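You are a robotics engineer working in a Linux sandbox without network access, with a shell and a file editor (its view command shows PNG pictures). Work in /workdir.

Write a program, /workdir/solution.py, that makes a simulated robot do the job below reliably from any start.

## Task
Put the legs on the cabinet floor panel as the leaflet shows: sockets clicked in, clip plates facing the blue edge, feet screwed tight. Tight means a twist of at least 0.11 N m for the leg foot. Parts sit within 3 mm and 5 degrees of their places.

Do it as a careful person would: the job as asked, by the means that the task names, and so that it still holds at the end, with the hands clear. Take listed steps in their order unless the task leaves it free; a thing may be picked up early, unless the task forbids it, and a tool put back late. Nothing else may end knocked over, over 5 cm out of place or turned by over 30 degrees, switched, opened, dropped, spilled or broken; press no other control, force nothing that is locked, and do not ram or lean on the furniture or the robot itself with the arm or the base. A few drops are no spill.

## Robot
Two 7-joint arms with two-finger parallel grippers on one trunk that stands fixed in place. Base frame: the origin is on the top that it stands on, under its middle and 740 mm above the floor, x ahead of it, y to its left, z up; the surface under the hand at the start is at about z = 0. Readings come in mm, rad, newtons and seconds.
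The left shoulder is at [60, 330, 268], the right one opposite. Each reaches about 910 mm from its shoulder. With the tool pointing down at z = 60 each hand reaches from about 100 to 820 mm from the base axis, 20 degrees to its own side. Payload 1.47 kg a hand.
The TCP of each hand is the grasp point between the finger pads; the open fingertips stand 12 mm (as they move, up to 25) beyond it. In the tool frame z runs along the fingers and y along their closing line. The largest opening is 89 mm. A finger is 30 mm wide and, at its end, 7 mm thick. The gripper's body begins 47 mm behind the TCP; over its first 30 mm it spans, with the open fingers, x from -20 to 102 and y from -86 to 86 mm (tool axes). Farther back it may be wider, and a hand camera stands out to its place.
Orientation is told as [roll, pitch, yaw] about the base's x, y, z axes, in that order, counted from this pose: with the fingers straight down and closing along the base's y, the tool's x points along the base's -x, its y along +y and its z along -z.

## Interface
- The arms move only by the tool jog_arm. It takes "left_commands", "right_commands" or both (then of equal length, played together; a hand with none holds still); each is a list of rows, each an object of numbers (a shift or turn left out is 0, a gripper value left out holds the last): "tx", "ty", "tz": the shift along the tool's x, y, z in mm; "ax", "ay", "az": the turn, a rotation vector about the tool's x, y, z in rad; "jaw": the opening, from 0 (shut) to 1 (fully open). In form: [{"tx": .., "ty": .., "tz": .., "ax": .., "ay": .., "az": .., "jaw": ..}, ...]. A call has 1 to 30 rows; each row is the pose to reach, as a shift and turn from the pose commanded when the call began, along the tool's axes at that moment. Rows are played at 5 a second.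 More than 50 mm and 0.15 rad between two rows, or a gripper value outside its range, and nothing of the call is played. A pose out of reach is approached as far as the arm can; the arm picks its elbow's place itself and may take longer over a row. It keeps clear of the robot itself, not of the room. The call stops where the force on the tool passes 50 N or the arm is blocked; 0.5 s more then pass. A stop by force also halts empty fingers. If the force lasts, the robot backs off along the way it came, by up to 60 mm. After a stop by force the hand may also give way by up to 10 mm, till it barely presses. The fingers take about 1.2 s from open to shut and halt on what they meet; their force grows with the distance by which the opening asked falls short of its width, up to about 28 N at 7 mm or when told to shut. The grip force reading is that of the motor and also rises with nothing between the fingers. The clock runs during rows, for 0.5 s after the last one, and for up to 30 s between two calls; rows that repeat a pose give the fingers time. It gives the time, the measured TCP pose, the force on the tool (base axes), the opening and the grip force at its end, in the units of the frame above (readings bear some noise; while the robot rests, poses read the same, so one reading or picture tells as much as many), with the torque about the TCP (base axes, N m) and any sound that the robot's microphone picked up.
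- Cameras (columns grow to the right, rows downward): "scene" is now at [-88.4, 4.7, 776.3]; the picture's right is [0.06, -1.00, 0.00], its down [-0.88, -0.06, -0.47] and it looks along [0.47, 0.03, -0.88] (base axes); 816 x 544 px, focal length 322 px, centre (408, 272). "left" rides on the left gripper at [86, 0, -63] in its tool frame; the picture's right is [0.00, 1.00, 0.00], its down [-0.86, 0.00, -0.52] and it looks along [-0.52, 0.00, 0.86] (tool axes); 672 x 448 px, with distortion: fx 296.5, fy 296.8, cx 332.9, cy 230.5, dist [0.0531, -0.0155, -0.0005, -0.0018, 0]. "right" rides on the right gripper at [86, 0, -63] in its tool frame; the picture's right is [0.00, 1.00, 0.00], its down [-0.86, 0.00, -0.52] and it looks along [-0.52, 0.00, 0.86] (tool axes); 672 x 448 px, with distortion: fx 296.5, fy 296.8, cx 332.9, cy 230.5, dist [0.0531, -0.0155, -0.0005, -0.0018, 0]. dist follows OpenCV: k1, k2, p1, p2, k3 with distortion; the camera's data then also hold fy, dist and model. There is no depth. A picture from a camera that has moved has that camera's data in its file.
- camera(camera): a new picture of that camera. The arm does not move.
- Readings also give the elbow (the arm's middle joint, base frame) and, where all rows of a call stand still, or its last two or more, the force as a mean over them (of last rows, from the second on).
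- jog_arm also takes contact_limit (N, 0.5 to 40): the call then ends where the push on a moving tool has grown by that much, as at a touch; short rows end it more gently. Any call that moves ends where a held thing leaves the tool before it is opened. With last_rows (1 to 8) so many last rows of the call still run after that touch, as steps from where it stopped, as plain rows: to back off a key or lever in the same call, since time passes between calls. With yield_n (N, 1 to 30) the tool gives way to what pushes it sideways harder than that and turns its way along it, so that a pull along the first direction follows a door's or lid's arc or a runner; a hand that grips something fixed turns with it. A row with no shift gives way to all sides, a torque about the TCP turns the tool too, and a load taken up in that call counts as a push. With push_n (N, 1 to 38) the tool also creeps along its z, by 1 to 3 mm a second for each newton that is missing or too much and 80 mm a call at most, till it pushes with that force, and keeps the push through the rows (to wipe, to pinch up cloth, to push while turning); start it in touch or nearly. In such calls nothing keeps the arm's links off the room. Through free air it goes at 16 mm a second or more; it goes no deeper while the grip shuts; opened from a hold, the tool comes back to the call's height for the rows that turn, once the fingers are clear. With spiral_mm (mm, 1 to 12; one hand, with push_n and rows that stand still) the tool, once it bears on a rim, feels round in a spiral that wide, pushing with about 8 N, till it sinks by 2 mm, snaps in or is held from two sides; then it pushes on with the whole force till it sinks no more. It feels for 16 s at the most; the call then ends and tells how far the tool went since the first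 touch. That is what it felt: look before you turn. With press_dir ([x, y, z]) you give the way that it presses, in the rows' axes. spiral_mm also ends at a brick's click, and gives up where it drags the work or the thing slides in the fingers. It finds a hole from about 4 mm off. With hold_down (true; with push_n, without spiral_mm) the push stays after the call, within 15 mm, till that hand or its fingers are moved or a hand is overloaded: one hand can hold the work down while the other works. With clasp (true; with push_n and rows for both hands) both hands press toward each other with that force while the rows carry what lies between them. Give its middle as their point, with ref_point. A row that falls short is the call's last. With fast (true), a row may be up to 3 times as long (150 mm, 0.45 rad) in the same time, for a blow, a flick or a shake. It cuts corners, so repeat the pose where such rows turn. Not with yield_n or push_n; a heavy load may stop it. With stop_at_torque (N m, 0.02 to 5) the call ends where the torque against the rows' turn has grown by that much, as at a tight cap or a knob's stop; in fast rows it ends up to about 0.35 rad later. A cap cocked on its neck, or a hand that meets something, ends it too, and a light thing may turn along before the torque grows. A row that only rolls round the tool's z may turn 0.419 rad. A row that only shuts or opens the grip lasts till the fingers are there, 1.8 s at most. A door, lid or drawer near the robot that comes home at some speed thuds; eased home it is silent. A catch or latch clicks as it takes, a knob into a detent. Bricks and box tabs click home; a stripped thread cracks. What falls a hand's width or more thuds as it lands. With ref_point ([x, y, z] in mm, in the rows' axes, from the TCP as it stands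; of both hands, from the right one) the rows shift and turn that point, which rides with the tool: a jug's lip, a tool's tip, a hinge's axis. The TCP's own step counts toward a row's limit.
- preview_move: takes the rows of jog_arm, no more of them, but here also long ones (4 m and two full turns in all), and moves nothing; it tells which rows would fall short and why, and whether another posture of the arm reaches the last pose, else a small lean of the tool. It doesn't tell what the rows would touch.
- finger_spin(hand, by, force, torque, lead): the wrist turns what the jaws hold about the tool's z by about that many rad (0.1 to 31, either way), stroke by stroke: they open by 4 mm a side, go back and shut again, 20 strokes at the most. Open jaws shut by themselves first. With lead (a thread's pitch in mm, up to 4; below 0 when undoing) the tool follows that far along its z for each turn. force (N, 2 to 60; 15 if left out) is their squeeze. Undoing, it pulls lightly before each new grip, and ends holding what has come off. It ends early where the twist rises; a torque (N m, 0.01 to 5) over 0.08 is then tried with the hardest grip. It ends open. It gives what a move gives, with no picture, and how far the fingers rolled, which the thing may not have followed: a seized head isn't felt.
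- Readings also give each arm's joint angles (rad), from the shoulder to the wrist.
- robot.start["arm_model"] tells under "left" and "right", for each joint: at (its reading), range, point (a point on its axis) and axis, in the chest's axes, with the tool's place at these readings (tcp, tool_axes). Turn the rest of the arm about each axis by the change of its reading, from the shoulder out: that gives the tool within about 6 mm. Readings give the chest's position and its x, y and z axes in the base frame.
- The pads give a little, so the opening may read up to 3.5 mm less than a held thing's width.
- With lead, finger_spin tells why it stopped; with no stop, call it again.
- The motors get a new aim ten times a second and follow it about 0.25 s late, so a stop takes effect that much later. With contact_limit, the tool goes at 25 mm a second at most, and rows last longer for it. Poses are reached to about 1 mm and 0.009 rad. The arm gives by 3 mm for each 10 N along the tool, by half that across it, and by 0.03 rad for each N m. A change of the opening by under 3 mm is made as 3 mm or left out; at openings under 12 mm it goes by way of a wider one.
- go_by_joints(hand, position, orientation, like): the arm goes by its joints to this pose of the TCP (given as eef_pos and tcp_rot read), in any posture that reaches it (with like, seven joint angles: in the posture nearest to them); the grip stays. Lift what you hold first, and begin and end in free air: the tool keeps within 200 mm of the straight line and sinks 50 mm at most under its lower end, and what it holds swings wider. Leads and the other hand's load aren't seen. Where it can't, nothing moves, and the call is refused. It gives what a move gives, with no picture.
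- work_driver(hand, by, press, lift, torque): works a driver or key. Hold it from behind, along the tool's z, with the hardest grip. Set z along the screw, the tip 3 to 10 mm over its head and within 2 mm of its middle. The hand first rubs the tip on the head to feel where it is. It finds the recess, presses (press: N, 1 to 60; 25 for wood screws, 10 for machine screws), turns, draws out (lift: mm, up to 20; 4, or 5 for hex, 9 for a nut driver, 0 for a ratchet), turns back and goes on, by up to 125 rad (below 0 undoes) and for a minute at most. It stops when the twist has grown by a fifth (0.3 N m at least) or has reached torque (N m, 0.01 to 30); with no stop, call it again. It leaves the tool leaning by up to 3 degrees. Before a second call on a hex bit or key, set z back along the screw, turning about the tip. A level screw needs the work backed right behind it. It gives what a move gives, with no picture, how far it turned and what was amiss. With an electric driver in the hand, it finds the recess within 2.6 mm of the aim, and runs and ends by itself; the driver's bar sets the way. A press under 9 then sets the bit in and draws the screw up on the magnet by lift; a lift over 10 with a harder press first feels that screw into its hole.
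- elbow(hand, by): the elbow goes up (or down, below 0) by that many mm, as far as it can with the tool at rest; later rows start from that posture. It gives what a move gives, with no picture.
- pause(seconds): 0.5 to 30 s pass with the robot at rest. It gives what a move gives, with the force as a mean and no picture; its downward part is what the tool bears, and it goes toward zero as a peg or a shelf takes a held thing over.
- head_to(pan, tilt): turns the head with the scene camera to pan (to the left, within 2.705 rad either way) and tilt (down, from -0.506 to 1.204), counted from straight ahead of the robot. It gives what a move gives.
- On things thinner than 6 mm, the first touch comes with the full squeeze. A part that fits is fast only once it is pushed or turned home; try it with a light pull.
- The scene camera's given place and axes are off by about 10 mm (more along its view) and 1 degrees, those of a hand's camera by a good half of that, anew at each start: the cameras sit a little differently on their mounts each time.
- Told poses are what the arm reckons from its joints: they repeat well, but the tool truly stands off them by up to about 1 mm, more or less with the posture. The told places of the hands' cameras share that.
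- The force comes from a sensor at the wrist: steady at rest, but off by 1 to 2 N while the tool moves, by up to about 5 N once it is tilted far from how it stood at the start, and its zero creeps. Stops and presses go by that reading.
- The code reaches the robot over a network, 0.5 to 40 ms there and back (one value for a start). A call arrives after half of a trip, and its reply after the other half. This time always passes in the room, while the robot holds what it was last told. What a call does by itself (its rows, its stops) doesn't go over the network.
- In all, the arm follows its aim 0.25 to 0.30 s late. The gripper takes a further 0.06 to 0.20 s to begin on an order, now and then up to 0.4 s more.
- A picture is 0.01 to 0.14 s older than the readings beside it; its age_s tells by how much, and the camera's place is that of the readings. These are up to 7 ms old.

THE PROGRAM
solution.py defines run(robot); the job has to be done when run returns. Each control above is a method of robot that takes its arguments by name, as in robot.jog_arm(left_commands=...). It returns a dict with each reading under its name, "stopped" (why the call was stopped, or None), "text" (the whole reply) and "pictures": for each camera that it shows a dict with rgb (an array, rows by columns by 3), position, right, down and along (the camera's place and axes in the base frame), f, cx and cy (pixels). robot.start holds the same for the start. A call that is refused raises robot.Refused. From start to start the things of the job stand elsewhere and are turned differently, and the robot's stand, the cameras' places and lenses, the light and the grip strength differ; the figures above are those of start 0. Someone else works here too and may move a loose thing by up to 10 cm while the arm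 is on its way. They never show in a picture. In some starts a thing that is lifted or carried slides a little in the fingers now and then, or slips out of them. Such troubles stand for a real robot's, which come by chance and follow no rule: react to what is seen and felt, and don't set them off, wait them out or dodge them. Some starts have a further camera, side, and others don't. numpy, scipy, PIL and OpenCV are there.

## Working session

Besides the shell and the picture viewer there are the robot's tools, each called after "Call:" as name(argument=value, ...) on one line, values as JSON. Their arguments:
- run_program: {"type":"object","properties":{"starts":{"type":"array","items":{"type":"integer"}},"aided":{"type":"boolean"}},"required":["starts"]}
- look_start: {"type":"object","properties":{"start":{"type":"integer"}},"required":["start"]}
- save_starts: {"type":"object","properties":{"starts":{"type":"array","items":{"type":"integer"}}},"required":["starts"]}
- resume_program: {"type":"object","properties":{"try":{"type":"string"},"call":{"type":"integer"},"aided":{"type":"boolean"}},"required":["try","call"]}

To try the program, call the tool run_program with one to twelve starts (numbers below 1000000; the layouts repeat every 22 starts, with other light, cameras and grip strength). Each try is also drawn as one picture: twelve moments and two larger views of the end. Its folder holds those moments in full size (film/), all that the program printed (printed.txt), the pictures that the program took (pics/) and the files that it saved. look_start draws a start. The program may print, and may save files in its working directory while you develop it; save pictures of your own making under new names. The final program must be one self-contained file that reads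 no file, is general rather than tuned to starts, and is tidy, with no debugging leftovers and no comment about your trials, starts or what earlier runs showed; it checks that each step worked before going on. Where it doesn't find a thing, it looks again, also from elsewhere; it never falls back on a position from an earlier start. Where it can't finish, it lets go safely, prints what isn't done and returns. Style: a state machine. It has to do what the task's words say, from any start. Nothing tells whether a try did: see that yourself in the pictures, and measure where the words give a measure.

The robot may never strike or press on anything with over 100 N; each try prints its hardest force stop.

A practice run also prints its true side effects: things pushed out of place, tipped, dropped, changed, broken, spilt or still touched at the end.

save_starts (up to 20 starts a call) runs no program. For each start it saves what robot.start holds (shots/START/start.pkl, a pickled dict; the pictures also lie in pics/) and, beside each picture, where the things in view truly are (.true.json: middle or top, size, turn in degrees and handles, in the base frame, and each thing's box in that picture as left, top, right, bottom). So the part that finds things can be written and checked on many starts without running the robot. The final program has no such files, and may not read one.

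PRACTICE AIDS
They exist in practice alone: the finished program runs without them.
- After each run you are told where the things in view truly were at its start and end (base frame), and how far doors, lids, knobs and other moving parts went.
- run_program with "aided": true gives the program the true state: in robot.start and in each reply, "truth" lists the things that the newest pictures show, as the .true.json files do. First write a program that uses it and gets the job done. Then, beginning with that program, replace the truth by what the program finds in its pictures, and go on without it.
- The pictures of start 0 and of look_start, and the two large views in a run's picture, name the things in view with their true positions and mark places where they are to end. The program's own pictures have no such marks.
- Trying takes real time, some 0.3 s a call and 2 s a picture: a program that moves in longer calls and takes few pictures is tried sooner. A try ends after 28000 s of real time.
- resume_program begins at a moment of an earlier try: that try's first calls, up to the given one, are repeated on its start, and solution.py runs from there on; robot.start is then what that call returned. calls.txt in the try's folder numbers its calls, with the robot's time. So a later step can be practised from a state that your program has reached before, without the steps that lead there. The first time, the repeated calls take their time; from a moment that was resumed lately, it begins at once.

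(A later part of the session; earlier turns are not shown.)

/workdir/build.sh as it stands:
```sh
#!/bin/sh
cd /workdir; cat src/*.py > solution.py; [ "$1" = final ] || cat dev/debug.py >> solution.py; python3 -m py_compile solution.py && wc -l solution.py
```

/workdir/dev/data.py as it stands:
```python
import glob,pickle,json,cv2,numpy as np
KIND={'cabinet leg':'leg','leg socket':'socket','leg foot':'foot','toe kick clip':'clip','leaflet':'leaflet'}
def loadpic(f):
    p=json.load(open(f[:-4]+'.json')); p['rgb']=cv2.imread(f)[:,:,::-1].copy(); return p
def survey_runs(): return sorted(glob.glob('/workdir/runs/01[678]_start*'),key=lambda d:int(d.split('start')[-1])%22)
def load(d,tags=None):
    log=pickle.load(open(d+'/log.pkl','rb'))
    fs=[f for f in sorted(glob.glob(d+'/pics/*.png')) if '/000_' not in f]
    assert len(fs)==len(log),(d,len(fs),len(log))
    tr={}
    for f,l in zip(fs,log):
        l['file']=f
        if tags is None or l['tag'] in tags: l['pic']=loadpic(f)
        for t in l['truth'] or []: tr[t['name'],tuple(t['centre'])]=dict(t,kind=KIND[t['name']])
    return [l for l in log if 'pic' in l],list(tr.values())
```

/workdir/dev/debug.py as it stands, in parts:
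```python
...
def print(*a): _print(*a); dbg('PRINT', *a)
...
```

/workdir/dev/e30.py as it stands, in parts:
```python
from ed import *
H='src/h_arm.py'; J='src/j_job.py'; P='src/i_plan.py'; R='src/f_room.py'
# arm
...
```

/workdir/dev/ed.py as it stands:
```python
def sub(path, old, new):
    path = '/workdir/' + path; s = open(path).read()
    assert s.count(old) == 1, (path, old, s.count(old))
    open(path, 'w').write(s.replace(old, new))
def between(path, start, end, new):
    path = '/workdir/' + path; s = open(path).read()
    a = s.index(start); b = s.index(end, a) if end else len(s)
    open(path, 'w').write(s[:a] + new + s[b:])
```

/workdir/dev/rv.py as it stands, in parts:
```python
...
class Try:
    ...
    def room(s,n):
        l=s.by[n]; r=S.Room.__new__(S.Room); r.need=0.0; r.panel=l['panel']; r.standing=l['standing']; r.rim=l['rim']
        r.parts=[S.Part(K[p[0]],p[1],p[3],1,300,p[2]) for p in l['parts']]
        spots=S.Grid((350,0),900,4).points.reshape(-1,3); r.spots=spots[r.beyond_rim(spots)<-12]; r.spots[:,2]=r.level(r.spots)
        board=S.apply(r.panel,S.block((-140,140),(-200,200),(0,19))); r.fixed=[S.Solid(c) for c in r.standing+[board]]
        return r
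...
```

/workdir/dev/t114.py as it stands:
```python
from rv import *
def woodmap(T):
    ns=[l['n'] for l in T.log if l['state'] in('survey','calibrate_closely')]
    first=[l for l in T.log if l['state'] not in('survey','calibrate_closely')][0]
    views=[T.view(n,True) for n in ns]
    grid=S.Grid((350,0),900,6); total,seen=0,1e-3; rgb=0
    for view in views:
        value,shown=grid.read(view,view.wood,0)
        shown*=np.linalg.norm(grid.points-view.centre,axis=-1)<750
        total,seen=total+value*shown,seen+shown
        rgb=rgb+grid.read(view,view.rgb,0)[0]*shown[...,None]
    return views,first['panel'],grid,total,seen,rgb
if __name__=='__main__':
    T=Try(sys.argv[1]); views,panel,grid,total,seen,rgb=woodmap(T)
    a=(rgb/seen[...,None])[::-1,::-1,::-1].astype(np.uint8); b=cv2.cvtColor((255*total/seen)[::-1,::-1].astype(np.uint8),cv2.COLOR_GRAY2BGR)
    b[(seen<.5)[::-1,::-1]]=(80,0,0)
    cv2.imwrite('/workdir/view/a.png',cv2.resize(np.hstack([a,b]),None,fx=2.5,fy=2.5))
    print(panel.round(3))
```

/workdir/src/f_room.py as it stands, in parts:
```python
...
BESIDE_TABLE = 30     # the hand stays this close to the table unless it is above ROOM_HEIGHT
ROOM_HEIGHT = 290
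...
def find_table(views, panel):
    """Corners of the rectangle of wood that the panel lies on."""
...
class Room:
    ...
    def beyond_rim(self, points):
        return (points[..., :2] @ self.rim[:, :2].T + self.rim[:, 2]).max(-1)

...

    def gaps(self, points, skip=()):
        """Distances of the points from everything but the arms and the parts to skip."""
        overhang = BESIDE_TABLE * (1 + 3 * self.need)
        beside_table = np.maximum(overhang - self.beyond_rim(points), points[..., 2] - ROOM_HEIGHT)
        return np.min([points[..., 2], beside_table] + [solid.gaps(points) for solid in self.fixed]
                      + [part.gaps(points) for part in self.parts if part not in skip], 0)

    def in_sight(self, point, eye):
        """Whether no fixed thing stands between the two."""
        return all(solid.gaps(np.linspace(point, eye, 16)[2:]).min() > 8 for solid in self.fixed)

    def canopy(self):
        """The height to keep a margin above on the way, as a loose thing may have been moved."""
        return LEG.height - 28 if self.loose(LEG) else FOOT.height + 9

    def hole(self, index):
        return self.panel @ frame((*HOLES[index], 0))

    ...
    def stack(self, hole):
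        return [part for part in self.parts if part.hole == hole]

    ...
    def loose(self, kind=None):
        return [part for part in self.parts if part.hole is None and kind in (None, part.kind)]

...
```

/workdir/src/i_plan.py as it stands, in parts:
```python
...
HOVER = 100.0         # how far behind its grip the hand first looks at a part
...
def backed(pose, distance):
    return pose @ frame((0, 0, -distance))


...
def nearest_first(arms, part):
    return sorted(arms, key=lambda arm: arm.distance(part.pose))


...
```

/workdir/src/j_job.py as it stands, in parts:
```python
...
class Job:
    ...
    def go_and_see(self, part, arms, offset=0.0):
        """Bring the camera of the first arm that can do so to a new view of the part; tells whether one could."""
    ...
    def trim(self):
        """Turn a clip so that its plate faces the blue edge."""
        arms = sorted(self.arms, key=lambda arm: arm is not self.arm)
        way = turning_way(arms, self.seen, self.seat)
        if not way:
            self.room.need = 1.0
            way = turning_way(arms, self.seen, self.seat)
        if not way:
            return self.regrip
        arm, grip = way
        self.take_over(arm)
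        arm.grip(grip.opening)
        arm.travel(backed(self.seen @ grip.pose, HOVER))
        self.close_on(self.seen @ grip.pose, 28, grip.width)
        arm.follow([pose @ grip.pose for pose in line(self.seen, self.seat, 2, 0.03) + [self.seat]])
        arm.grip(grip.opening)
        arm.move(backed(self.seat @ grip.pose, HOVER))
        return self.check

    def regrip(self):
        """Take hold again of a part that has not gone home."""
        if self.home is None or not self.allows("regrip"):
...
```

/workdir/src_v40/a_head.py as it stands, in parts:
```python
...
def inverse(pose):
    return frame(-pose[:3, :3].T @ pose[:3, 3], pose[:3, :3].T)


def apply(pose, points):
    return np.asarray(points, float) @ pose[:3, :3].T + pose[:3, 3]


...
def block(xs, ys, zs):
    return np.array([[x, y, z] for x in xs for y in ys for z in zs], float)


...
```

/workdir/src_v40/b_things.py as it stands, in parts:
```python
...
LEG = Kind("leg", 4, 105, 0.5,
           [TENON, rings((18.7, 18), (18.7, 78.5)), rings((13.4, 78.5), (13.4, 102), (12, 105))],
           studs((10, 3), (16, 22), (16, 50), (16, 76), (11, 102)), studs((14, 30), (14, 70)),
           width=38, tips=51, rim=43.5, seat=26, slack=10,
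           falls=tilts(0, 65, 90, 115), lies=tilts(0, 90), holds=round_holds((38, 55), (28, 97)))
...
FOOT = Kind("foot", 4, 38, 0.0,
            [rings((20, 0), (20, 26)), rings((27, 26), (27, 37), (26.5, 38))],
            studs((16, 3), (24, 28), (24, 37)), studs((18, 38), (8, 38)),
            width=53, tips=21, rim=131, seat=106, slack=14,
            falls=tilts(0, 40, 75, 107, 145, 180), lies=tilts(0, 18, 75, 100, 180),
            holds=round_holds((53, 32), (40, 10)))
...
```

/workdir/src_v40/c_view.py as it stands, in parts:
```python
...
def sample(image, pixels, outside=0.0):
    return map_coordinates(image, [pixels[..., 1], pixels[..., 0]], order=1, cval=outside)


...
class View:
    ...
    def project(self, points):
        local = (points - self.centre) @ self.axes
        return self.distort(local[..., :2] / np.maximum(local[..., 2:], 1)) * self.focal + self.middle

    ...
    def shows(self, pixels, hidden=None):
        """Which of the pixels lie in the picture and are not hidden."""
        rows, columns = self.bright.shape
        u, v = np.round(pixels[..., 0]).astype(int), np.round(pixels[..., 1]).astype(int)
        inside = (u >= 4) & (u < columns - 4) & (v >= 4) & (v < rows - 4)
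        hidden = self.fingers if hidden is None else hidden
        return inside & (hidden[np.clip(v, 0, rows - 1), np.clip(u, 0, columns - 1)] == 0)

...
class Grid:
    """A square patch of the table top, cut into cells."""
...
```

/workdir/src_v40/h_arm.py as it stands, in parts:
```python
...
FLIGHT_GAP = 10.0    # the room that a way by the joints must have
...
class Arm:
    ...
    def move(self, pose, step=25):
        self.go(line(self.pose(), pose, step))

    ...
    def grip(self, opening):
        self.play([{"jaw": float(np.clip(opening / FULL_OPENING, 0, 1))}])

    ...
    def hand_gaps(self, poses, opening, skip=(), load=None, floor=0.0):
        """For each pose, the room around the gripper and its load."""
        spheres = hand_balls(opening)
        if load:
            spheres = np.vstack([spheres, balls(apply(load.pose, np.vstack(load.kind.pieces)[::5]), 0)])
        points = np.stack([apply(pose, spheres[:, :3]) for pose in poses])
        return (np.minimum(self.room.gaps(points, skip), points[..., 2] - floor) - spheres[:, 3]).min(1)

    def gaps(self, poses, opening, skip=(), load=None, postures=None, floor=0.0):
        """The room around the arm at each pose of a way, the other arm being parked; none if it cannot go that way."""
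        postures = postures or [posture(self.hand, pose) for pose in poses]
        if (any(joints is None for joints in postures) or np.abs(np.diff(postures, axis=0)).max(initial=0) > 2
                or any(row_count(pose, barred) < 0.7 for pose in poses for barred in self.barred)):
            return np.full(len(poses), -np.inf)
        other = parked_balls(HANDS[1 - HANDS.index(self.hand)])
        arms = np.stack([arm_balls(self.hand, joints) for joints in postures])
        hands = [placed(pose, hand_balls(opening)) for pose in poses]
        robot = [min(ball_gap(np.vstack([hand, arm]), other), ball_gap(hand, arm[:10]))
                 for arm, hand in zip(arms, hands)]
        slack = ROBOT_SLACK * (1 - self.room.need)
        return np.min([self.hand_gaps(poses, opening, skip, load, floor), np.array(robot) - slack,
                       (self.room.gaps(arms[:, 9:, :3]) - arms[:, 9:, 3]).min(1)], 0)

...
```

View /workdir/view/a.png

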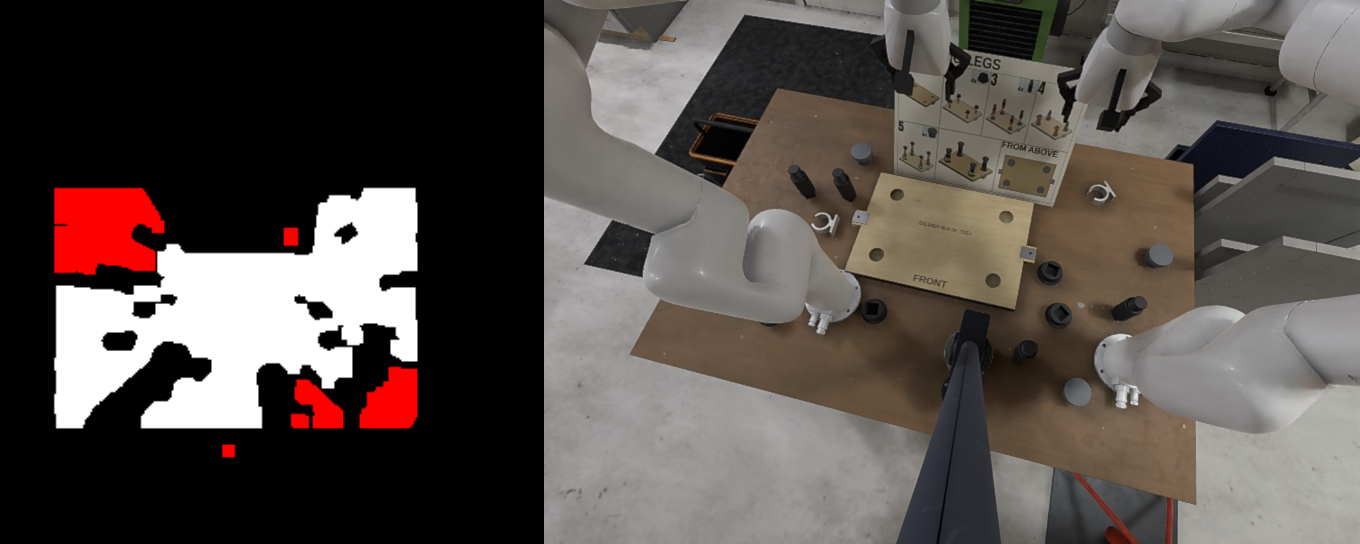

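```bash
cd /workdir/dev && grep -n -i "stopped" ../runs/042_start260/debug.txt | grep -v "as much as was asked\|PRINT\|torque" | cut -c1-230 | head -14; sed -n 1,40p sv.py; cat t17.py | head -60
```

```text
1032:   792 t1537 r go_  [300.8 -484.5 173.7] [15.4 9.9 -165.5] F[-0.3 -0.3 0.6] T[0.06 -0.02 -0.03] op88.8 stopped (right hand): the force on the tool passed its limit at 91 N (the readings are from after the stop); t 
1047:   801 t1550 r go_  [313.1 -482.2 161.9] [-7.2 -10.6 0.3] F[3.9 -1.0 -1.0] T[0.02 0.14 0.15] op88.4 stopped (right hand): the force on the tool passed its limit at 72 N (the readings are from after the stop); t 
1065:   813 t1574 r go_  [309.6 -497.2 179.6] [-7.1 -12.9 1.9] F[1.7 -1.0 0.0] T[-0.05 0.07 0.02] op88.8 stopped (right hand): the force on the tool passed its limit at 78 N (the readings are from after the stop); t 
1139:   869 t1705 r go_  [342.9 -476.1 154.4] [8.8 -15.2 -145.8] F[-0.2 0.3 -0.3] T[-0.03 -0.02 0.00] op88.8 stopped (right hand): the force on the tool passed its limit at 50 N (the readings are from after the stop); t 
1449:   1120 t2196 r go_  [249.4 -461.0 169.6] [-3.8 -14.2 49.3] F[1.2 0.7 -0.2] T[0.04 0.12 0.08] op88.8 stopped (right hand): the force on the tool passed its limit at 143 N (the readings are from after the stop);  
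1501:   1160 t2291 r go_  [242.9 -476.9 183.8] [-8.2 2.3 63.3] F[3.5 8.6 -0.6] T[0.12 0.03 0.49] op88.8 stopped (right hand): the force on the tool passed its limit at 61 N (the readings are from after the stop); t 
1647:   1255 t2483 r go_  [295.6 -490.4 151.6] [16.5 7.9 -154.0] F[0.6 -0.9 -0.4] T[0.10 0.09 -0.03] op88.8 stopped (right hand): the force on the tool passed its limit at 50 N (the readings are from after the stop); t 
1663:   1265 t2499 r go_  [320.3 -493.1 165.1] [-5.5 -12.5 -8.2] F[1.1 -1.1 0.6] T[0.14 0.16 -0.03] op88.8 stopped (right hand): the force on the tool passed its limit at 72 N (the readings are from after the stop); t 
1922:   1466 t2930 r go_  [231.9 -507.9 200.8] [9.2 -13.0 -133.1] F[-0.8 -0.8 2.7] T[-0.11 -0.01 -0.11] op89.7 stopped (right hand): the force on the tool passed its limit at 64 N (the readings are from after the stop); t 
import sys,glob,types,time,numpy as np,cv2,pickle
sys.path.insert(0,'/workdir/dev')
import data
np.set_printoptions(suppress=True,linewidth=200,precision=2)
S=types.ModuleType('S'); sys.modules['S']=S
exec(compile(''.join(open(f).read() for f in sorted(glob.glob('/workdir/src/*.py'))),'solution.py','exec'),S.__dict__)
def tool(st,h): return S.frame(st[h+'_eef_pos'],S.Rotation.from_euler('xyz',st[h+'_tcp_rot']).as_matrix()@S.TOOL_DOWN)
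def views(L,eyes):
    out=[]
    for l in L:
        h=l['hand']; v=S.View(l['pic'],eyes[h],tool(l['st'],h),l['st'][h+'_opening']); v.tag=l['tag']; v.hand=h; v.file=l['file']; out.append(v)
    return out
def truth_pose(t):
    yaw=(t['yaw']-(90 if t['kind']=='clip' else 0))*S.DEG; K={k.name:k for k in S.KINDS}[t['kind']]
    return S.frame((t['centre'][0],t['centre'][1],t['foot_top_z'][0]),S.rot_z(yaw))@S.frame((-7.5 if t['kind']=='clip' else 0,0,0))
from t14 import *
def why(arm,pose,opening,skip=(),load=None):
    q=S.posture(arm.hand,pose)
    if q is None: return 'noIK'
    other=S.parked_balls('left' if arm.hand=='right' else 'right')
    A,H=S.arm_balls(arm.hand,q),S.placed(pose,S.hand_balls(opening))
    return f"p{pose[:3,3].round()} q7 {q[6]:.1f} hand {arm.hand_gaps([pose],opening,skip,load)[0]:.0f} arm {(arm.room.gaps(A[9:,:3])-A[9:,3]).min():.0f} other {S.ball_gap(np.vstack([H,A]),other):.0f} self {S.ball_gap(H,A[:10]):.0f}"
old=S.Arm.travel
def travel(self,goal):
    try: old(self,goal)
    except S.Setback:
        start,op=self.pose(),self.opening(); print(' start',why(self,start,op,load=self.load)); print(' goal',why(self,goal,op,load=self.load))
        raise
S.Arm.travel=travel
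if __name__=='__main__':
    for k in [int(a) for a in sys.argv[1:]]: sim(k)
```

```bash
cd /workdir && cp -r src src_v42 && cd dev && python3 - <<'E'
from ed import *
between('src/f_room.py','def find_table(views, panel):','class Room:','''def find_table(views, panel):
    """Corners of the rectangle round the panel that holds the most wood and the least else."""
    grid = Grid((0, 0), 1000, 5)
    steps, middle = grid.points[:, 0, 0], len(grid.points) // 2
    points, total, seen = apply(panel, grid.points), 0, 1e-3
    for view in views:
        pixels = view.project(points)
        shown = view.shows(pixels) & (np.linalg.norm(points - view.centre, axis=-1) < 750)
        total, seen = total + (sample(view.wood, pixels) - 0.3) * shown, seen + shown
    merit = np.where(seen > 1, total / seen, -0.05)
    spans = [slice(middle - 40, middle + 40)] * 2
    for axis in (0, 1) * 3:
        sums = np.moveaxis(merit, axis, 0)[:, spans[1 - axis]].sum(1).cumsum()
        spans[axis] = slice(sums[:middle].argmin() + 1, middle + sums[middle:].argmax() + 1)
    return apply(panel, block(*(steps[span][[0, -1]] for span in spans), (0,)))[:, :2]


''')
E
cat > t116.py <<'E'
from t114 import *
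for d in sorted(glob.glob('/workdir/runs/04*')+glob.glob('/workdir/runs/03[0-9]*'),key=lambda d:(int(d.split('start')[1])%22,d))[int(sys.argv[1])::2]:
    try:
        T=Try(d.split('/')[-1])
        ns=[l['n'] for l in T.log if l['state'] in('survey','calibrate_closely')]
        panel=[l for l in T.log if l['state'] not in('survey','calibrate_closely')][0]['panel']
    except Exception as e: continue
    if len(ns)<10: continue
    views=[T.view(n,True) for n in ns]
    t=time.time(); c=S.find_table(views,panel); t=time.time()-t; c0=S.find_table(views[:10],panel)
    f=lambda c:(lambda p:(p.min(0)[:2].round().tolist(),p.max(0)[:2].round().tolist(),np.ptp(p,axis=0)[:2].round().tolist()))(S.apply(S.inverse(panel),np.c_[c,np.zeros(4)]))
    print(int(d.split('start')[1])%22,d[-12:],*f(c),'first',f(c0)[2],round(t,1),flush=True)
E
(python3 t116.py 0 > /tmp/a.txt &  python3 t116.py 1 > /tmp/b.txt; wait); cat /tmp/a.txt /tmp/b.txt | sort -n
```

```text
0 033_start110 [-425.0, -600.0] [365.0, 600.0] [790.0, 1200.0] first [795.0, 1200.0] 0.6
0 038_start154 [-425.0, -600.0] [370.0, 600.0] [795.0, 1200.0] first [795.0, 1200.0] 0.6
0 039_start154 [-425.0, -600.0] [370.0, 600.0] [795.0, 1200.0] first [795.0, 1200.0] 0.6
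0 041_start220 [-425.0, -600.0] [370.0, 600.0] [795.0, 1200.0] first [795.0, 1200.0] 0.3
1 033_start111 [-430.0, -600.0] [365.0, 600.0] [795.0, 1200.0] first [795.0, 1200.0] 0.5
1 037_start133 [-425.0, -600.0] [365.0, 600.0] [790.0, 1200.0] first [790.0, 1200.0] 0.4
1 042_start243 [-425.0, -600.0] [365.0, 600.0] [790.0, 1200.0] first [790.0, 1200.0] 0.8
2 033_start112 [-425.0, -600.0] [365.0, 600.0] [790.0, 1200.0] first [795.0, 1200.0] 0.3
2 037_start134 [-425.0, -600.0] [370.0, 600.0] [795.0, 1200.0] first [795.0, 1200.0] 0.3
2 040_start200 [-425.0, -600.0] [365.0, 600.0] [790.0, 1200.0] first [795.0, 1200.0] 0.6
3 033_start113 [-425.0, -600.0] [370.0, 600.0] [795.0, 1200.0] first [795.0, 1200.0] 0.7
3 038_start157 [-430.0, -600.0] [365.0, 600.0] [795.0, 1200.0] first [795.0, 1200.0] 0.7
3 039_start157 [-430.0, -600.0] [365.0, 600.0] [795.0, 1200.0] first [795.0, 1200.0] 0.6
4 033_start114 [-425.0, -600.0] [365.0, 600.0] [790.0, 1200.0] first [795.0, 1200.0] 0.5
4 036_start114 [-425.0, -600.0] [365.0, 600.0] [790.0, 1200.0] first [790.0, 1200.0] 0.3
4 039_start180 [-425.0, -600.0] [370.0, 600.0] [795.0, 1200.0] first [795.0, 1200.0] 0.8
5 033_start115 [-425.0, -600.0] [370.0, 600.0] [795.0, 1200.0] first [795.0, 1200.0] 0.8
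5 037_start137 [-425.0, -600.0] [370.0, 600.0] [795.0, 1200.0] first [795.0, 1200.0] 0.7
5 039_start181 [-425.0, -600.0] [370.0, 600.0] [795.0, 1200.0] first [795.0, 1200.0] 0.6
5 040_start203 [-425.0, -600.0] [370.0, 600.0] [795.0, 1200.0] first [795.0, 1200.0] 0.8
5 041_start225 [-425.0, -600.0] [370.0, 600.0] [795.0, 1200.0] first [795.0, 1200.0] 0.4
5 042_start247 [-425.0, -600.0] [370.0, 600.0] [795.0, 1200.0] first [795.0, 1200.0] 0.6
6 033_start116 [-425.0, -600.0] [365.0, 600.0] [790.0, 1200.0] first [790.0, 1200.0] 0.7
6 036_start116 [-425.0, -600.0] [365.0, 600.0] [790.0, 1200.0] first [790.0, 1200.0] 0.7
6 037_start138 [-425.0, -600.0] [365.0, 600.0] [790.0, 1200.0] first [795.0, 1200.0] 0.8
6 039_start182 [-425.0, -600.0] [365.0, 600.0] [790.0, 1200.0] first [790.0, 1200.0] 0.6
6 040_start204 [-425.0, -600.0] [370.0, 595.0] [795.0, 1195.0] first [795.0, 1195.0] 0.6
7 033_start117 [-425.0, -600.0] [370.0, 595.0] [795.0, 1195.0] first [795.0, 1195.0] 0.6
7 036_start117 [-425.0, -600.0] [370.0, 600.0] [795.0, 1200.0] first [795.0, 1200.0] 0.6
7 037_start139 [-425.0, -600.0] [365.0, 600.0] [790.0, 1200.0] first [795.0, 1200.0] 0.9
7 039_start183 [-425.0, -600.0] [365.0, 600.0] [790.0, 1200.0] first [795.0, 1200.0] 0.4
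7 040_start205 [-425.0, -600.0] [365.0, 600.0] [790.0, 1200.0] first [790.0, 1200.0] 0.4
8 033_start118 [-425.0, -600.0] [365.0, 600.0] [790.0, 1200.0] first [790.0, 1200.0] 0.8
8 038_start162 [-425.0, -600.0] [370.0, 600.0] [795.0, 1200.0] first [795.0, 1200.0] 0.5
8 040_start206 [-425.0, -600.0] [365.0, 600.0] [790.0, 1200.0] first [790.0, 1200.0] 0.4
9 033_start119 [-430.0, -600.0] [370.0, 600.0] [800.0, 1200.0] first [800.0, 1200.0] 0.7
9 038_start163 [-425.0, -600.0] [370.0, 600.0] [795.0, 1200.0] first [795.0, 1200.0] 0.6
9 039_start163 [-425.0, -600.0] [370.0, 600.0] [795.0, 1200.0] first [795.0, 1200.0] 0.4
9 040_start207 [-425.0, -600.0] [365.0, 600.0] [790.0, 1200.0] first [790.0, 1200.0] 0.4
10 038_start164 [-425.0, -600.0] [370.0, 600.0] [795.0, 1200.0] first [795.0, 1200.0] 0.4
10 039_start164 [-425.0, -600.0] [370.0, 600.0] [795.0, 1200.0] first [790.0, 1200.0] 0.6
11 /032_start33 [-425.0, -605.0] [370.0, 600.0] [795.0, 1205.0] first [795.0, 1205.0] 0.5
11 033_start121 [-430.0, -605.0] [370.0, 600.0] [800.0, 1205.0] first [800.0, 1205.0] 0.7
11 036_start121 [-430.0, -605.0] [370.0, 600.0] [800.0, 1205.0] first [800.0, 1205.0] 0.5
11 037_start143 [-430.0, -605.0] [370.0, 600.0] [800.0, 1205.0] first [795.0, 1205.0] 0.5
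11 038_start165 [-430.0, -605.0] [370.0, 600.0] [800.0, 1205.0] first [800.0, 1200.0] 0.6
11 039_start187 [-425.0, -605.0] [370.0, 600.0] [795.0, 1205.0] first [795.0, 1205.0] 0.4
11 040_start209 [-430.0, -605.0] [365.0, 600.0] [795.0, 1205.0] first [795.0, 1205.0] 0.4
11 041_start231 [-425.0, -600.0] [370.0, 595.0] [795.0, 1195.0] first [795.0, 1195.0] 0.6
11 042_start253 [-430.0, -605.0] [370.0, 600.0] [800.0, 1205.0] first [800.0, 1205.0] 0.6
12 /032_start34 [-425.0, -600.0] [370.0, 600.0] [795.0, 1200.0] first [790.0, 1200.0] 0.5
12 037_start144 [-425.0, -600.0] [370.0, 600.0] [795.0, 1200.0] first [795.0, 1200.0] 0.4
12 038_start144 [-425.0, -600.0] [370.0, 600.0] [795.0, 1200.0] first [795.0, 1200.0] 0.8
13 037_start145 [-430.0, -600.0] [375.0, 600.0] [805.0, 1200.0] first [805.0, 1200.0] 0.5
13 038_start145 [-430.0, -600.0] [375.0, 600.0] [805.0, 1200.0] first [805.0, 1195.0] 0.4
13 039_start145 [-430.0, -600.0] [375.0, 600.0] [805.0, 1200.0] first [805.0, 1200.0] 0.8
13 039_start189 [-430.0, -600.0] [370.0, 600.0] [800.0, 1200.0] first [805.0, 1200.0] 0.6
13 040_start211 [-425.0, -600.0] [370.0, 600.0] [795.0, 1200.0] first [805.0, 1195.0] 0.4
13 042_start255 [-425.0, -595.0] [370.0, 600.0] [795.0, 1195.0] first [800.0, 1195.0] 0.6
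14 037_start146 [-425.0, -600.0] [370.0, 600.0] [795.0, 1200.0] first [795.0, 1200.0] 0.5
14 040_start212 [-425.0, -600.0] [370.0, 600.0] [795.0, 1200.0] first [795.0, 1200.0] 0.6
15 037_start147 [-425.0, -600.0] [365.0, 600.0] [790.0, 1200.0] first [790.0, 1200.0] 0.5
15 040_start213 [-425.0, -600.0] [365.0, 600.0] [790.0, 1200.0] first [790.0, 1200.0] 0.4
16 037_start148 [-425.0, -600.0] [370.0, 600.0] [795.0, 1200.0] first [795.0, 1200.0] 0.4
16 040_start214 [-425.0, -600.0] [370.0, 600.0] [795.0, 1200.0] first [795.0, 1200.0] 0.5
16 042_start258 [-425.0, -600.0] [370.0, 600.0] [795.0, 1200.0] first [795.0, 1200.0] 0.4
17 /032_start17 [-425.0, -600.0] [365.0, 600.0] [790.0, 1200.0] first [790.0, 1200.0] 0.7
17 038_start171 [-425.0, -600.0] [370.0, 600.0] [795.0, 1200.0] first [795.0, 1200.0] 0.6
18 /032_start18 [-425.0, -600.0] [370.0, 600.0] [795.0, 1200.0] first [795.0, 1200.0] 0.4
18 /033_start18 [-425.0, -600.0] [370.0, 600.0] [795.0, 1200.0] first [795.0, 1200.0] 0.5
18 037_start150 [-430.0, -600.0] [365.0, 600.0] [795.0, 1200.0] first [795.0, 1200.0] 0.4
18 040_start216 [-430.0, -600.0] [365.0, 600.0] [795.0, 1200.0] first [795.0, 1200.0] 0.5
18 041_start238 [-425.0, -600.0] [365.0, 600.0] [790.0, 1200.0] first [790.0, 1200.0] 1.0
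18 042_start260 [-425.0, -600.0] [370.0, 600.0] [795.0, 1200.0] first [795.0, 1200.0] 0.3
19 /032_start19 [-425.0, -600.0] [365.0, 600.0] [790.0, 1200.0] first [790.0, 1200.0] 0.5
19 038_start173 [-425.0, -600.0] [370.0, 600.0] [795.0, 1200.0] first [790.0, 1200.0] 0.4
20 /032_start20 [-425.0, -600.0] [365.0, 600.0] [790.0, 1200.0] first [790.0, 1200.0] 0.7
20 038_start174 [-425.0, -600.0] [370.0, 600.0] [795.0, 1200.0] first [795.0, 1200.0] 0.9
20 039_start174 [-425.0, -600.0] [370.0, 600.0] [795.0, 1200.0] first [790.0, 1200.0] 0.4
21 /032_start21 [-425.0, -600.0] [365.0, 600.0] [790.0, 1200.0] first [790.0, 1200.0] 0.4
21 038_start175 [-425.0, -600.0] [370.0, 600.0] [795.0, 1200.0] first [795.0, 1200.0] 0.6
```

```bash
cd /workdir/dev && grep -n "floor\|canopy" ../src/*.py *.py | cut -c1-170
```

```text
../src/a_head.py:1:"""Fit the levelling legs to the cabinet floor panel.
../src/f_room.py:90:    def canopy(self):
../src/h_arm.py:225:    def hand_gaps(self, poses, opening, skip=(), load=None, floor=0.0):
../src/h_arm.py:231:        return (np.minimum(self.room.gaps(points, skip), points[..., 2] - floor) - spheres[:, 3]).min(1)
../src/h_arm.py:233:    def gaps(self, poses, opening, skip=(), load=None, postures=None, floor=0.0):
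../src/h_arm.py:245:        return np.min([self.hand_gaps(poses, opening, skip, load, floor), np.array(robot) - slack,
../src/h_arm.py:253:        return way_cost(self.gaps(poses, opening, (), load, postures, self.room.canopy()), FLIGHT_GAP)
../src/h_arm.py:264:                and self.gaps([stop.pose], opening, (), load, [stop.joints], self.room.canopy())[0] >= FLIGHT_GAP]
e30.py:67:sub(R,'''    def canopy(self):''','''    def in_sight(self, point, eye):
e30.py:71:    def canopy(self):''')
t40.py:11:                print(nm,up,out,why(self,p,self.opening(),load=self.load), None if q is None else (q.round(1), self.gaps(S.line(st,p,30),self.opening(),load=sel
```

```bash
cd /workdir/dev && python3 - <<'E'
from ed import *
R='src/f_room.py'; A='src/h_arm.py'; J='src/j_job.py'
between(R,'    def gaps(self, points, skip=()):','    def in_sight(','''    def gaps(self, points, skip=(), flying=False):
        """Distances of the points from everything but the arms and the parts to skip.

        A flight does not stop at a touch, so it keeps over the table and above the loose parts, wherever they are.
        """
        floor = (LEG.height - 28 if self.loose(LEG) else FOOT.height + 9) if flying else 0
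        overhang = BESIDE_TABLE * (1 if flying else 1 + 3 * self.need)
        beside_table = np.maximum(overhang - self.beyond_rim(points), points[..., 2] - ROOM_HEIGHT)
        return np.min([points[..., 2] - floor, beside_table] + [solid.gaps(points) for solid in self.fixed]
                      + [part.gaps(points) for part in self.parts if part not in skip], 0)

''')
between(R,'    def canopy(self):','    def hole(','')
sub(A,'def hand_gaps(self, poses, opening, skip=(), load=None, floor=0.0):','def hand_gaps(self, poses, opening, skip=(), load=None, flying=False):')
sub(A,'return (np.minimum(self.room.gaps(points, skip), points[..., 2] - floor) - spheres[:, 3]).min(1)','return (self.room.gaps(points, skip, flying) - spheres[:, 3]).min(1)')
sub(A,'postures=None, floor=0.0):','postures=None, flying=False):')
sub(A,'self.hand_gaps(poses, opening, skip, load, floor)','self.hand_gaps(poses, opening, skip, load, flying)')
sub(A,'(self.room.gaps(arms[:, 9:, :3]) - arms[:, 9:, 3]).min(1)], 0)','(self.room.gaps(arms[:, 9:, :3], (), flying) - arms[:, 9:, 3]).min(1)], 0)')
sub(A,'load, postures, self.room.canopy()), FLIGHT_GAP)','load, postures, flying=True), FLIGHT_GAP)')
sub(A,'[stop.joints], self.room.canopy())[0] >= FLIGHT_GAP]','[stop.joints], flying=True)[0] >= FLIGHT_GAP]')
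sub(J,'''        arm.move(backed(self.seat @ grip.pose, HOVER))
        return self.check
''','''        arm.move(backed(self.seat @ grip.pose, HOVER))
        self.part.tried = []
        self.go_and_see(self.part, nearest_first(self.arms, self.part))
        return self.check
''')
E
cat t14.py | head -90; cat x46.py
```

```text
from sv import *
C=pickle.load(open('cal.pkl','rb')); R=data.survey_runs(); K={k.name:k for k in S.KINDS}
try: W=pickle.load(open('world.pkl','rb'))
except Exception:
    W=[]
    for d in R:
        L,T=data.load(d,['top0','top35','top-35','park']); eyes={h:S.Eye(*C[d]['eyes'][h]) for h in S.HANDS}; V=views(L,eyes); P=C[d]['panel']
        W.append((P,S.find_leaflet(V,P),S.find_table(V,P),T))
    pickle.dump(W,open('world.pkl','wb'))
class Fake:
    class Refused(Exception): pass
    def __init__(s):
        s.start={'stopped':None}; s.p={}; s.rows=0; s.flies=0
        for h in S.HANDS: s.start[h+'_contact_force']=s.start[h+'_ft_torque']=[0,0,0]
        for h in S.HANDS: s.set(h,S.parking(h)); s.start[h+'_opening']=89.
    def set(s,h,p):
        s.p[h]=p; q=S.posture(h,p); q=s.start[h+'_joint angles'] if q is None else q
        s.start.update({h+'_eef_pos':p[:3,3],h+'_tcp_rot':S.Rotation.from_matrix(p[:3,:3]@S.TOOL_DOWN).as_euler('xyz'),h+'_joint angles':q})
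    def jog_arm(s,**k):
        h=[h for h in S.HANDS if h+'_commands' in k][0]; p0=s.p[h]; last=np.zeros(6); assert len(k[h+'_commands'])<=30
        for r in k[h+'_commands']:
            v=np.array([r.get(n,0) for n in('tx','ty','tz','ax','ay','az')]); assert np.linalg.norm((v-last)[:3])<=50 and np.linalg.norm((v-last)[3:])<=.15,(v,last); last=v
            s.set(h,p0@S.frame(v[:3],S.turn(v[3:]))); s.rows+=1
            if 'jaw' in r: s.start[h+'_opening']=r['jaw']*89
        return s.start
    def preview_move(s,**k): return {'text':'ok'}
    def go_by_joints(s,hand,position,orientation,like): s.set(hand,S.tool_pose(hand,np.array(like))); s.flies+=1; return s.start
def sim(k,verbose=False):
    P,lf,tb,T=W[k]; room=S.Room(P,lf,tb); room.parts=[S.Part(K[t['kind']],truth_pose(t)) for t in T if t['kind']!='leaflet']
    rb=Fake(); J=S.Job(rb); J.room=room
    for a in J.arms: a.room=room
    out=[]; t0=time.time()
    for it in range(30):
        st=J.choose()
        if st.__name__=='shove':
            way=next(filter(None,(S.shoving_way(J.arms,p) for p in room.loose(J.open_steps()[0][0]))),None)
            if way is None or out.count('SH')>7: out.append('NOSHOVE'); break
            way[1].pose=S.shifted(way[1].pose,way[3]); out.append('SH'); continue
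        if st.__name__!='pick': out.append(st.__name__); break
        arm,part,g=J.arm,J.part,J.grip; tag=f"{arm.hand[0]}{part.kind.name[0].upper()}"
        try:
            arm.grip(g.opening); pose=part.pose@g.pose; arm.travel(S.backed(pose,S.HOVER)); arm.move(pose); arm.grip(g.width); room.parts.remove(part); arm.load=S.Part(part.kind,S.inverse(g.pose)); arm.width=g.width; arm.go(S.lift_way(pose))
            if J.hole is None:
                rest=S.best_rest(arm,J.arms,J.openings,[]); arm.travel(S.lift_way(rest@g.pose)[-1]); arm.load=None; room.parts.append(S.Part(part.kind,rest)); tag+=f"~{g.lean/S.DEG:.0f}w{g.width:.0f}"
            else:
                a=S.best_turn(arm,arm.load,J.hole); seat=S.seat_pose(room,part.kind,J.hole)@S.frame(axes=S.rot_z(a)); arm.travel(S.shifted(seat,S.UP*(part.kind.rim-part.kind.seat+S.HOVER_AT_PLACE))@g.pose)
                home=seat@g.pose; arm.load=None; room.parts.append(S.Part(part.kind,seat,hole=J.hole,done=True)); arm.move(home); arm.grip(g.width+10); arm.move(S.shifted(home,S.UP*90))
                if part.kind is S.CLIP: tag+='['+''.join(a_.hand[0] if S.turning_way([a_],seat@S.frame(axes=S.rot_z(t*S.DEG)),seat) is not None else '-' for t in (-15,15) for a_ in J.arms)+']'
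                if part.kind is S.FOOT:
                    ax=seat[:3,3]; f,l=S.stroke_range(arm,lambda an,r: S.frame(ax+S.UP*r,S.rot_z(an))@S.frame(-ax)@home,65,J.hole); tag+=f'<{(f-l)/S.DEG:.0f}>'
                tag+=str(J.hole)+(f'/{g.lean/S.DEG:.0f}' if g.lean else '')
            if g.room<12: tag+=f"({g.room-(g.opening-g.width)/2:.0f}/{g.opening-g.width:.0f})"
        except S.Setback as e: out.append(tag+str(part.pose[:2,3].round())+str(e)); break
        out.append(tag)
    print(k,' '.join(out),f'rows {rb.rows} fl {rb.flies} {time.time()-t0:.0f}s',[(p.kind.name,p.pose[:2,3].round().tolist()) for p in room.loose() if p.kind is J.open_steps()[0][0]] if J.open_steps() else '',flush=True)
    return J
if __name__=='__main__':
    for k in [int(a) for a in sys.argv[1:]] or range(22): sim(k)

# mis-turn the clip at the review, then let the check mend it
_review = Job.review
_rng = [None]
_tg = turning_grips
_only = [False]
def turning_grips(): return [g for g in _tg() if g.width < 10] if _only[0] else _tg()
def review(self):
    if _rng[0] is None: _rng[0] = np.random.default_rng(int(abs(self.arm.robot.start['left_eef_pos'][0] * 10)))
    nxt = _review(self)
    _only[0] = True
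    view = self.arm.look(); motion = self.measure_place(view)
    self.seen = self.measure_fitted(view, motion, self.part).pose
    angle = _rng[0].choice([-1, 1]) * _rng[0].uniform(6, 14)
    if self.hole == 0 and self.room.hole(0)[0, 3] < 190: angle = abs(angle)
    dbg('PRINT injected turn', angle)
    self.seat = motion @ self.part.pose @ frame(axes=rot_z(angle * DEG))
    return self.trim
review.__name__ = 'review'
Job.review = review
```

```bash
cd /workdir/dev && python3 - <<'E'
from ed import *
J='src/j_job.py'
sub(J,'''                return self.check
            self.room.parts.remove(part)
''','''                return self.check
            if part is not self.room.stack(part.hole)[-1]:
                return self.finish
            self.room.parts.remove(part)
''')
E
awk 'length>120' ../src/*.py; cat t96.py | head -50; (python3 t17.py 0 2 4 6 8 10 12 14 16 18 20 > /tmp/a.txt 2>&1 &  python3 t17.py 1 3 5 7 9 11 13 15 17 19 21 > /tmp/b.txt 2>&1; wait); cat /tmp/a.txt /tmp/b.txt | sort -n | cut -c1-250
```

```text
"""Planner on random drops: t96.py first last"""
from t17 import *
def dropped(seed):
    rng=np.random.default_rng(seed); P,lf,tb,T=W[seed%22]; room=S.Room(P,lf,tb)
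    loose=[S.Part(K[t['kind']],truth_pose(t)) for t in T if t['kind']!='leaflet']; rng.shuffle(loose)
    kind=[S.SOCKET,S.LEG,S.LEG,S.CLIP,S.FOOT][rng.integers(5)]; n=rng.integers(kind.count)
    for k in S.KINDS:
        mine=[p for p in loose if p.kind is k]
        holes=rng.permutation(k.count)
        for i in range(k.count if k is not kind else n):
            room.parts.append(S.Part(k,S.seat_pose(room,k,holes[i]),hole=int(holes[i]),done=True)); loose.remove(mine[i])
        if k is kind: me=mine[n]; loose.remove(me); hole=holes[n]; break
    room.parts+=loose
    while True:
        a=me.pose[:3,3]+(room.hole(hole)[:3,3]-me.pose[:3,3])*rng.uniform(0,1); a[:2]+=rng.normal(0,35,2); a[2]=0
        lie={S.LEG:S.rot_y(np.pi/2)}.get(kind) if kind is S.LEG else [S.rot_y(t*S.DEG) for t in (0,107,107,180)][rng.integers(4)] if kind is S.SOCKET else [S.rot_y(t*S.DEG) for t in (0,75,100,180)][rng.integers(4)] if kind is S.FOOT else kind.lies[rng.integers(3)]
        yaw=rng.uniform(0,6.283); axes=S.rot_z(yaw)@lie; d=S.rot_z(yaw)@(0,1,0)
        def at(c): return S.Part(kind,kind.resting(axes,c*(1,1,0)+S.UP*room.level(c)))
        def free(p):
            pts=S.apply(p.pose,kind.corners)+S.UP*1; pts=np.vstack([pts,(pts+p.middle())/2])
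            return min([s.gaps(pts).min() for s in room.fixed]+[q.gaps(pts).min() for q in room.parts]+[p.gaps(np.vstack(q.pieces())).min() for q in room.parts])>0
        if not free(at(a)) or room.beyond_rim(a)>-20: continue
        lv=room.level(a)
        for s in range(int(rng.exponential(130 if kind is S.LEG else 50)/2)):
            b=a+2*d
            if room.level(b)!=lv:
                if lv==0: break
                b=b+45*d; lv=0
            if not free(at(b)) : break
            a=b
        if room.beyond_rim(a)<-5: break
    room.parts.append(at(a)); return room,room.parts[-1]
def rescue(seed,verbose=False):
    room,part=dropped(seed); rb=Fake(); J=S.Job(rb); J.room=room; J.counts['search']=1; kind=part.kind
    for a in J.arms: a.room=room
    out=[]; t0=time.time(); head=f'{seed} {kind.name} {part.middle().round()} t{S.tilt_of(part.pose)/S.DEG:.0f} ax{S.heading(part.pose[:3,2])/S.DEG:.0f}'; ok=False
    for it in range(30):
        if not room.loose(kind): ok=True; break
        st=J.choose()
        if st.__name__=='shove':
            way=next(filter(None,(S.shoving_way(J.arms,p) for p in J.wanted)),None)
            if way is None or out.count('SH')>7:
                J.counts['search']+=1; out.append('search')
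                if J.counts['search']>4: break
                continue
            way[1].pose=S.shifted(way[1].pose,way[3]); out.append('SH'); continue
        if st.__name__!='pick': out.append(st.__name__); break
        arm,p,g=J.arm,J.part,J.grip; tag=arm.hand[0]
        if J.hole is not None:
            room.parts.remove(p); room.parts.append(S.Part(kind,S.seat_pose(room,kind,J.hole),hole=J.hole,done=True)); out.append('.')
0 lS0 lS2 rS1 lS~20w46 lS3 lL0 lL2 lL1 rL~20w38 rL3 rC[lrlr]1 lC[lrlr]0 lF<180>0 rF<180>1 rF~20w53 rF<180>3 lF~20w53 lF<180>2 review rows 404 fl 40 55s 
1 rS1 rS3 rS0 lS2 lL0 lL2 rL1 rL~20w38 rL3 rC[lrlr]1(4/14) rC~20w48 rC[lrlr]0 rF<180>1 lF<180>0 lF<180>2 rF~20w53 rF<180>3 review rows 400 fl 37 51s 
2 lS0 lS2 lS1 rS3 rL1 rL3 lL0 lL2 rC~0w11 rC[lrlr]1 lC~-20w48 lC[lrlr]0 lF<180>0 rF~20w53 rF<180>1 lF~20w53 lF<180>2 rF~20w53 rF<180>3 review rows 404 fl 45 63s 
3 lS0 lS2 lS1 lS3 lL0 lL2 lL1 lL3 lC[lrlr]0 rC[lrlr]1 rF<180>1 rF<180>3 rF~20w53 rF<180>0 lF~20w53 lF<180>2 review rows 390 fl 34 42s 
4 rS1 rS3 rS0 rS2 rL1 rL3 rL0 lL2 lC[lrlr]0 lC[lrlr]1 lF<180>0 lF<180>2 rF~20w53 rF<180>1 rF~20w53 rF<180>3 review rows 388 fl 34 41s 
5 lS0/30 lS2 lS1 lS3 lL0 lL2 rL1 lL~20w38 lL3 lC[lrlr]1 lC~20w48 rC[l-lr]0/30 lF<180>0 lF<180>2 rF<180>1 rF<180>3 review rows 403 fl 39 57s 
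6 rS1 rS3 rS0 lS2 lL0 lL2 lL1 rL3 rC~20w56 rC[lrlr]1 SH lC~-20w48 lC[lrlr]0 lF<180>0 lF<180>2(2/14) lF<180>1 rF<180>3 review rows 387 fl 35 40s 
7 lS0 lS2 lS1 lS~20w46 lS3 lL0 lL2 rL1 rL3 lC[lrlr]0 SH rC~20w48 rC[lrlr]1 rF<180>1(4/14) rF<180>3 lF<180>0 rF~20w53 rF<180>2 review rows 405 fl 37 46s 
8 lS0 lS2 lS1 rS~20w46 rS3 rL1 lL0 lL2 rL~20w38 rL3 lC[lrlr]0 rC~-20w48 rC[lrlr]1 rF<180>1 rF<180>3 lF~20w53 lF<180>0 rF~20w53 rF<180>2 review rows 416 fl 44 53s 
9 lS0 lS2 rS1 rS~20w46 rS3 rL1 rL3 rL0 lL~20w38 lL2 lC[lrlr]0(2/7) lC[lrlr]1 lF<180>0 rF<180>1 lF~20w53 lF<180>2 rF~20w53 rF<180>3 review rows 426 fl 40 65s 
10 lS0 rS1 rS3 lS~20w46 lS2 lL0 lL2 lL1 rL3 lC[lrlr]0 rC~20w56 rC[lrlr]1 rF<180>1 rF<180>3 lF<180>0 lF<180>2 review rows 363 fl 38 38s 
11 lS0/30 lS2 lS1 rS~20w46 rS3 rL1 rL0/30 lL2 lL3 lC[lrlr]1 SH lC~20w48 lC[----]0/30 lF<97>0/30 lF<180>2 lF<180>1 lF~30w53 lF<180>3 review rows 428 fl 37 56s 
12 lS0 lS2 rS1 lS~20w46 lS3 lL0 lL2 rL1 rL~20w38 rL3 rC[lrlr]1 lC[lrlr]0 rF<180>1 lF~20w53 lF<180>0 rF~-30w53 rF<180>3 lF~20w53 lF<180>2 review rows 407 fl 47 65s 
13 rS0 rS1 rS2 rS3 rL0 rL1 rL~20w38 rL2 lL~20w38 lL3 rC[lrlr]0 lC~30w56 lC[lrlr]1 rF<180>1 rF<180>0 rF<180>2 rF~20w53 rF<180>3 review rows 427 fl 39 64s 
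14 rS0 rS1 lS2 lS3 lL0 rL1 rL~20w38 rL3 lL~20w38 lL2 lC[l-lr]0/30(8/7) lC[lrlr]1 lF<180>0 lF<180>2 lF<180>1 rF~20w53 rF<180>3 review rows 426 fl 37 50s 
15 rS1 rS3 rS0 rS2 rL1 lL0 lL2 rL~20w38 rL3 rC~0w11 rC[lrlr]1 lC~20w48 lC[lrlr]0 lF<180>0 lF<180>2 rF<180>1 rF~20w53 rF<180>3 review rows 391 fl 38 47s 
16 lS0/30 lS2 rS1 lS~20w46 lS3 lL0/30 lL2 rL~20w38 rL1 lL~20w38 lL3 rC~0w11 rC[lrlr]1 lC~20w48 rC[l-lr]0/30 lF<180>0 lF<180>2 lF<180>1 rF~20w53 rF<180>3 review rows 450 fl 47 52s 
17 lS0 rS1 rS3 lS~20w46 lS2 lL0 lL2 lL1 rL3 lC[lrlr]0 rC~20w48 rC[lrlr]1 rF<180>1 lF<180>0 rF~20w53 rF<180>3 lF~20w53 lF<180>2 review rows 406 fl 42 43s 
18 lS0/30 lS2 rS~20w46 rS1 lS~20w46 lS3 lL0/30 lL2 lL1 rL~20w38 rL3 rC[lrlr]1 lC[l-l-]0/30 lF<142>0/30 lF<180>2 rF<180>1 rF~20w53 rF<180>3 review rows 439 fl 42 58s 
19 lS0 lS2 lS1 rS~20w46 rS3 rL1 rL3 lL0 lL2 rC~20w56 rC[lrlr]1 lC~30w56 lC[lrlr]0 lF<180>0 lF<180>2 lF<180>1 rF<180>3 review rows 377 fl 38 38s 
20 rS1 rS3 rS~20w46 rS0 lS~20w46 lS2 lL0 lL2 rL1 rL3 rC[lrlr]1 rC~20w48 rC[lrlr]0 rF<180>1 rF<180>3 rF<180>0 lF<180>2 review rows 387 fl 35 45s 
21 lS0 lS2 rS1 rS3 rL1 rL3 rL0 lL2 lC[lrlr]0 rC~20w48 rC[lrlr]1 rF<180>1 rF<180>3 lF<180>0 lF~30w53 lF<180>2 review rows 383 fl 36 36s 
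```

```bash
cd /workdir && ./build.sh && cp -r src src_v43
```

```text
2342 solution.py
```

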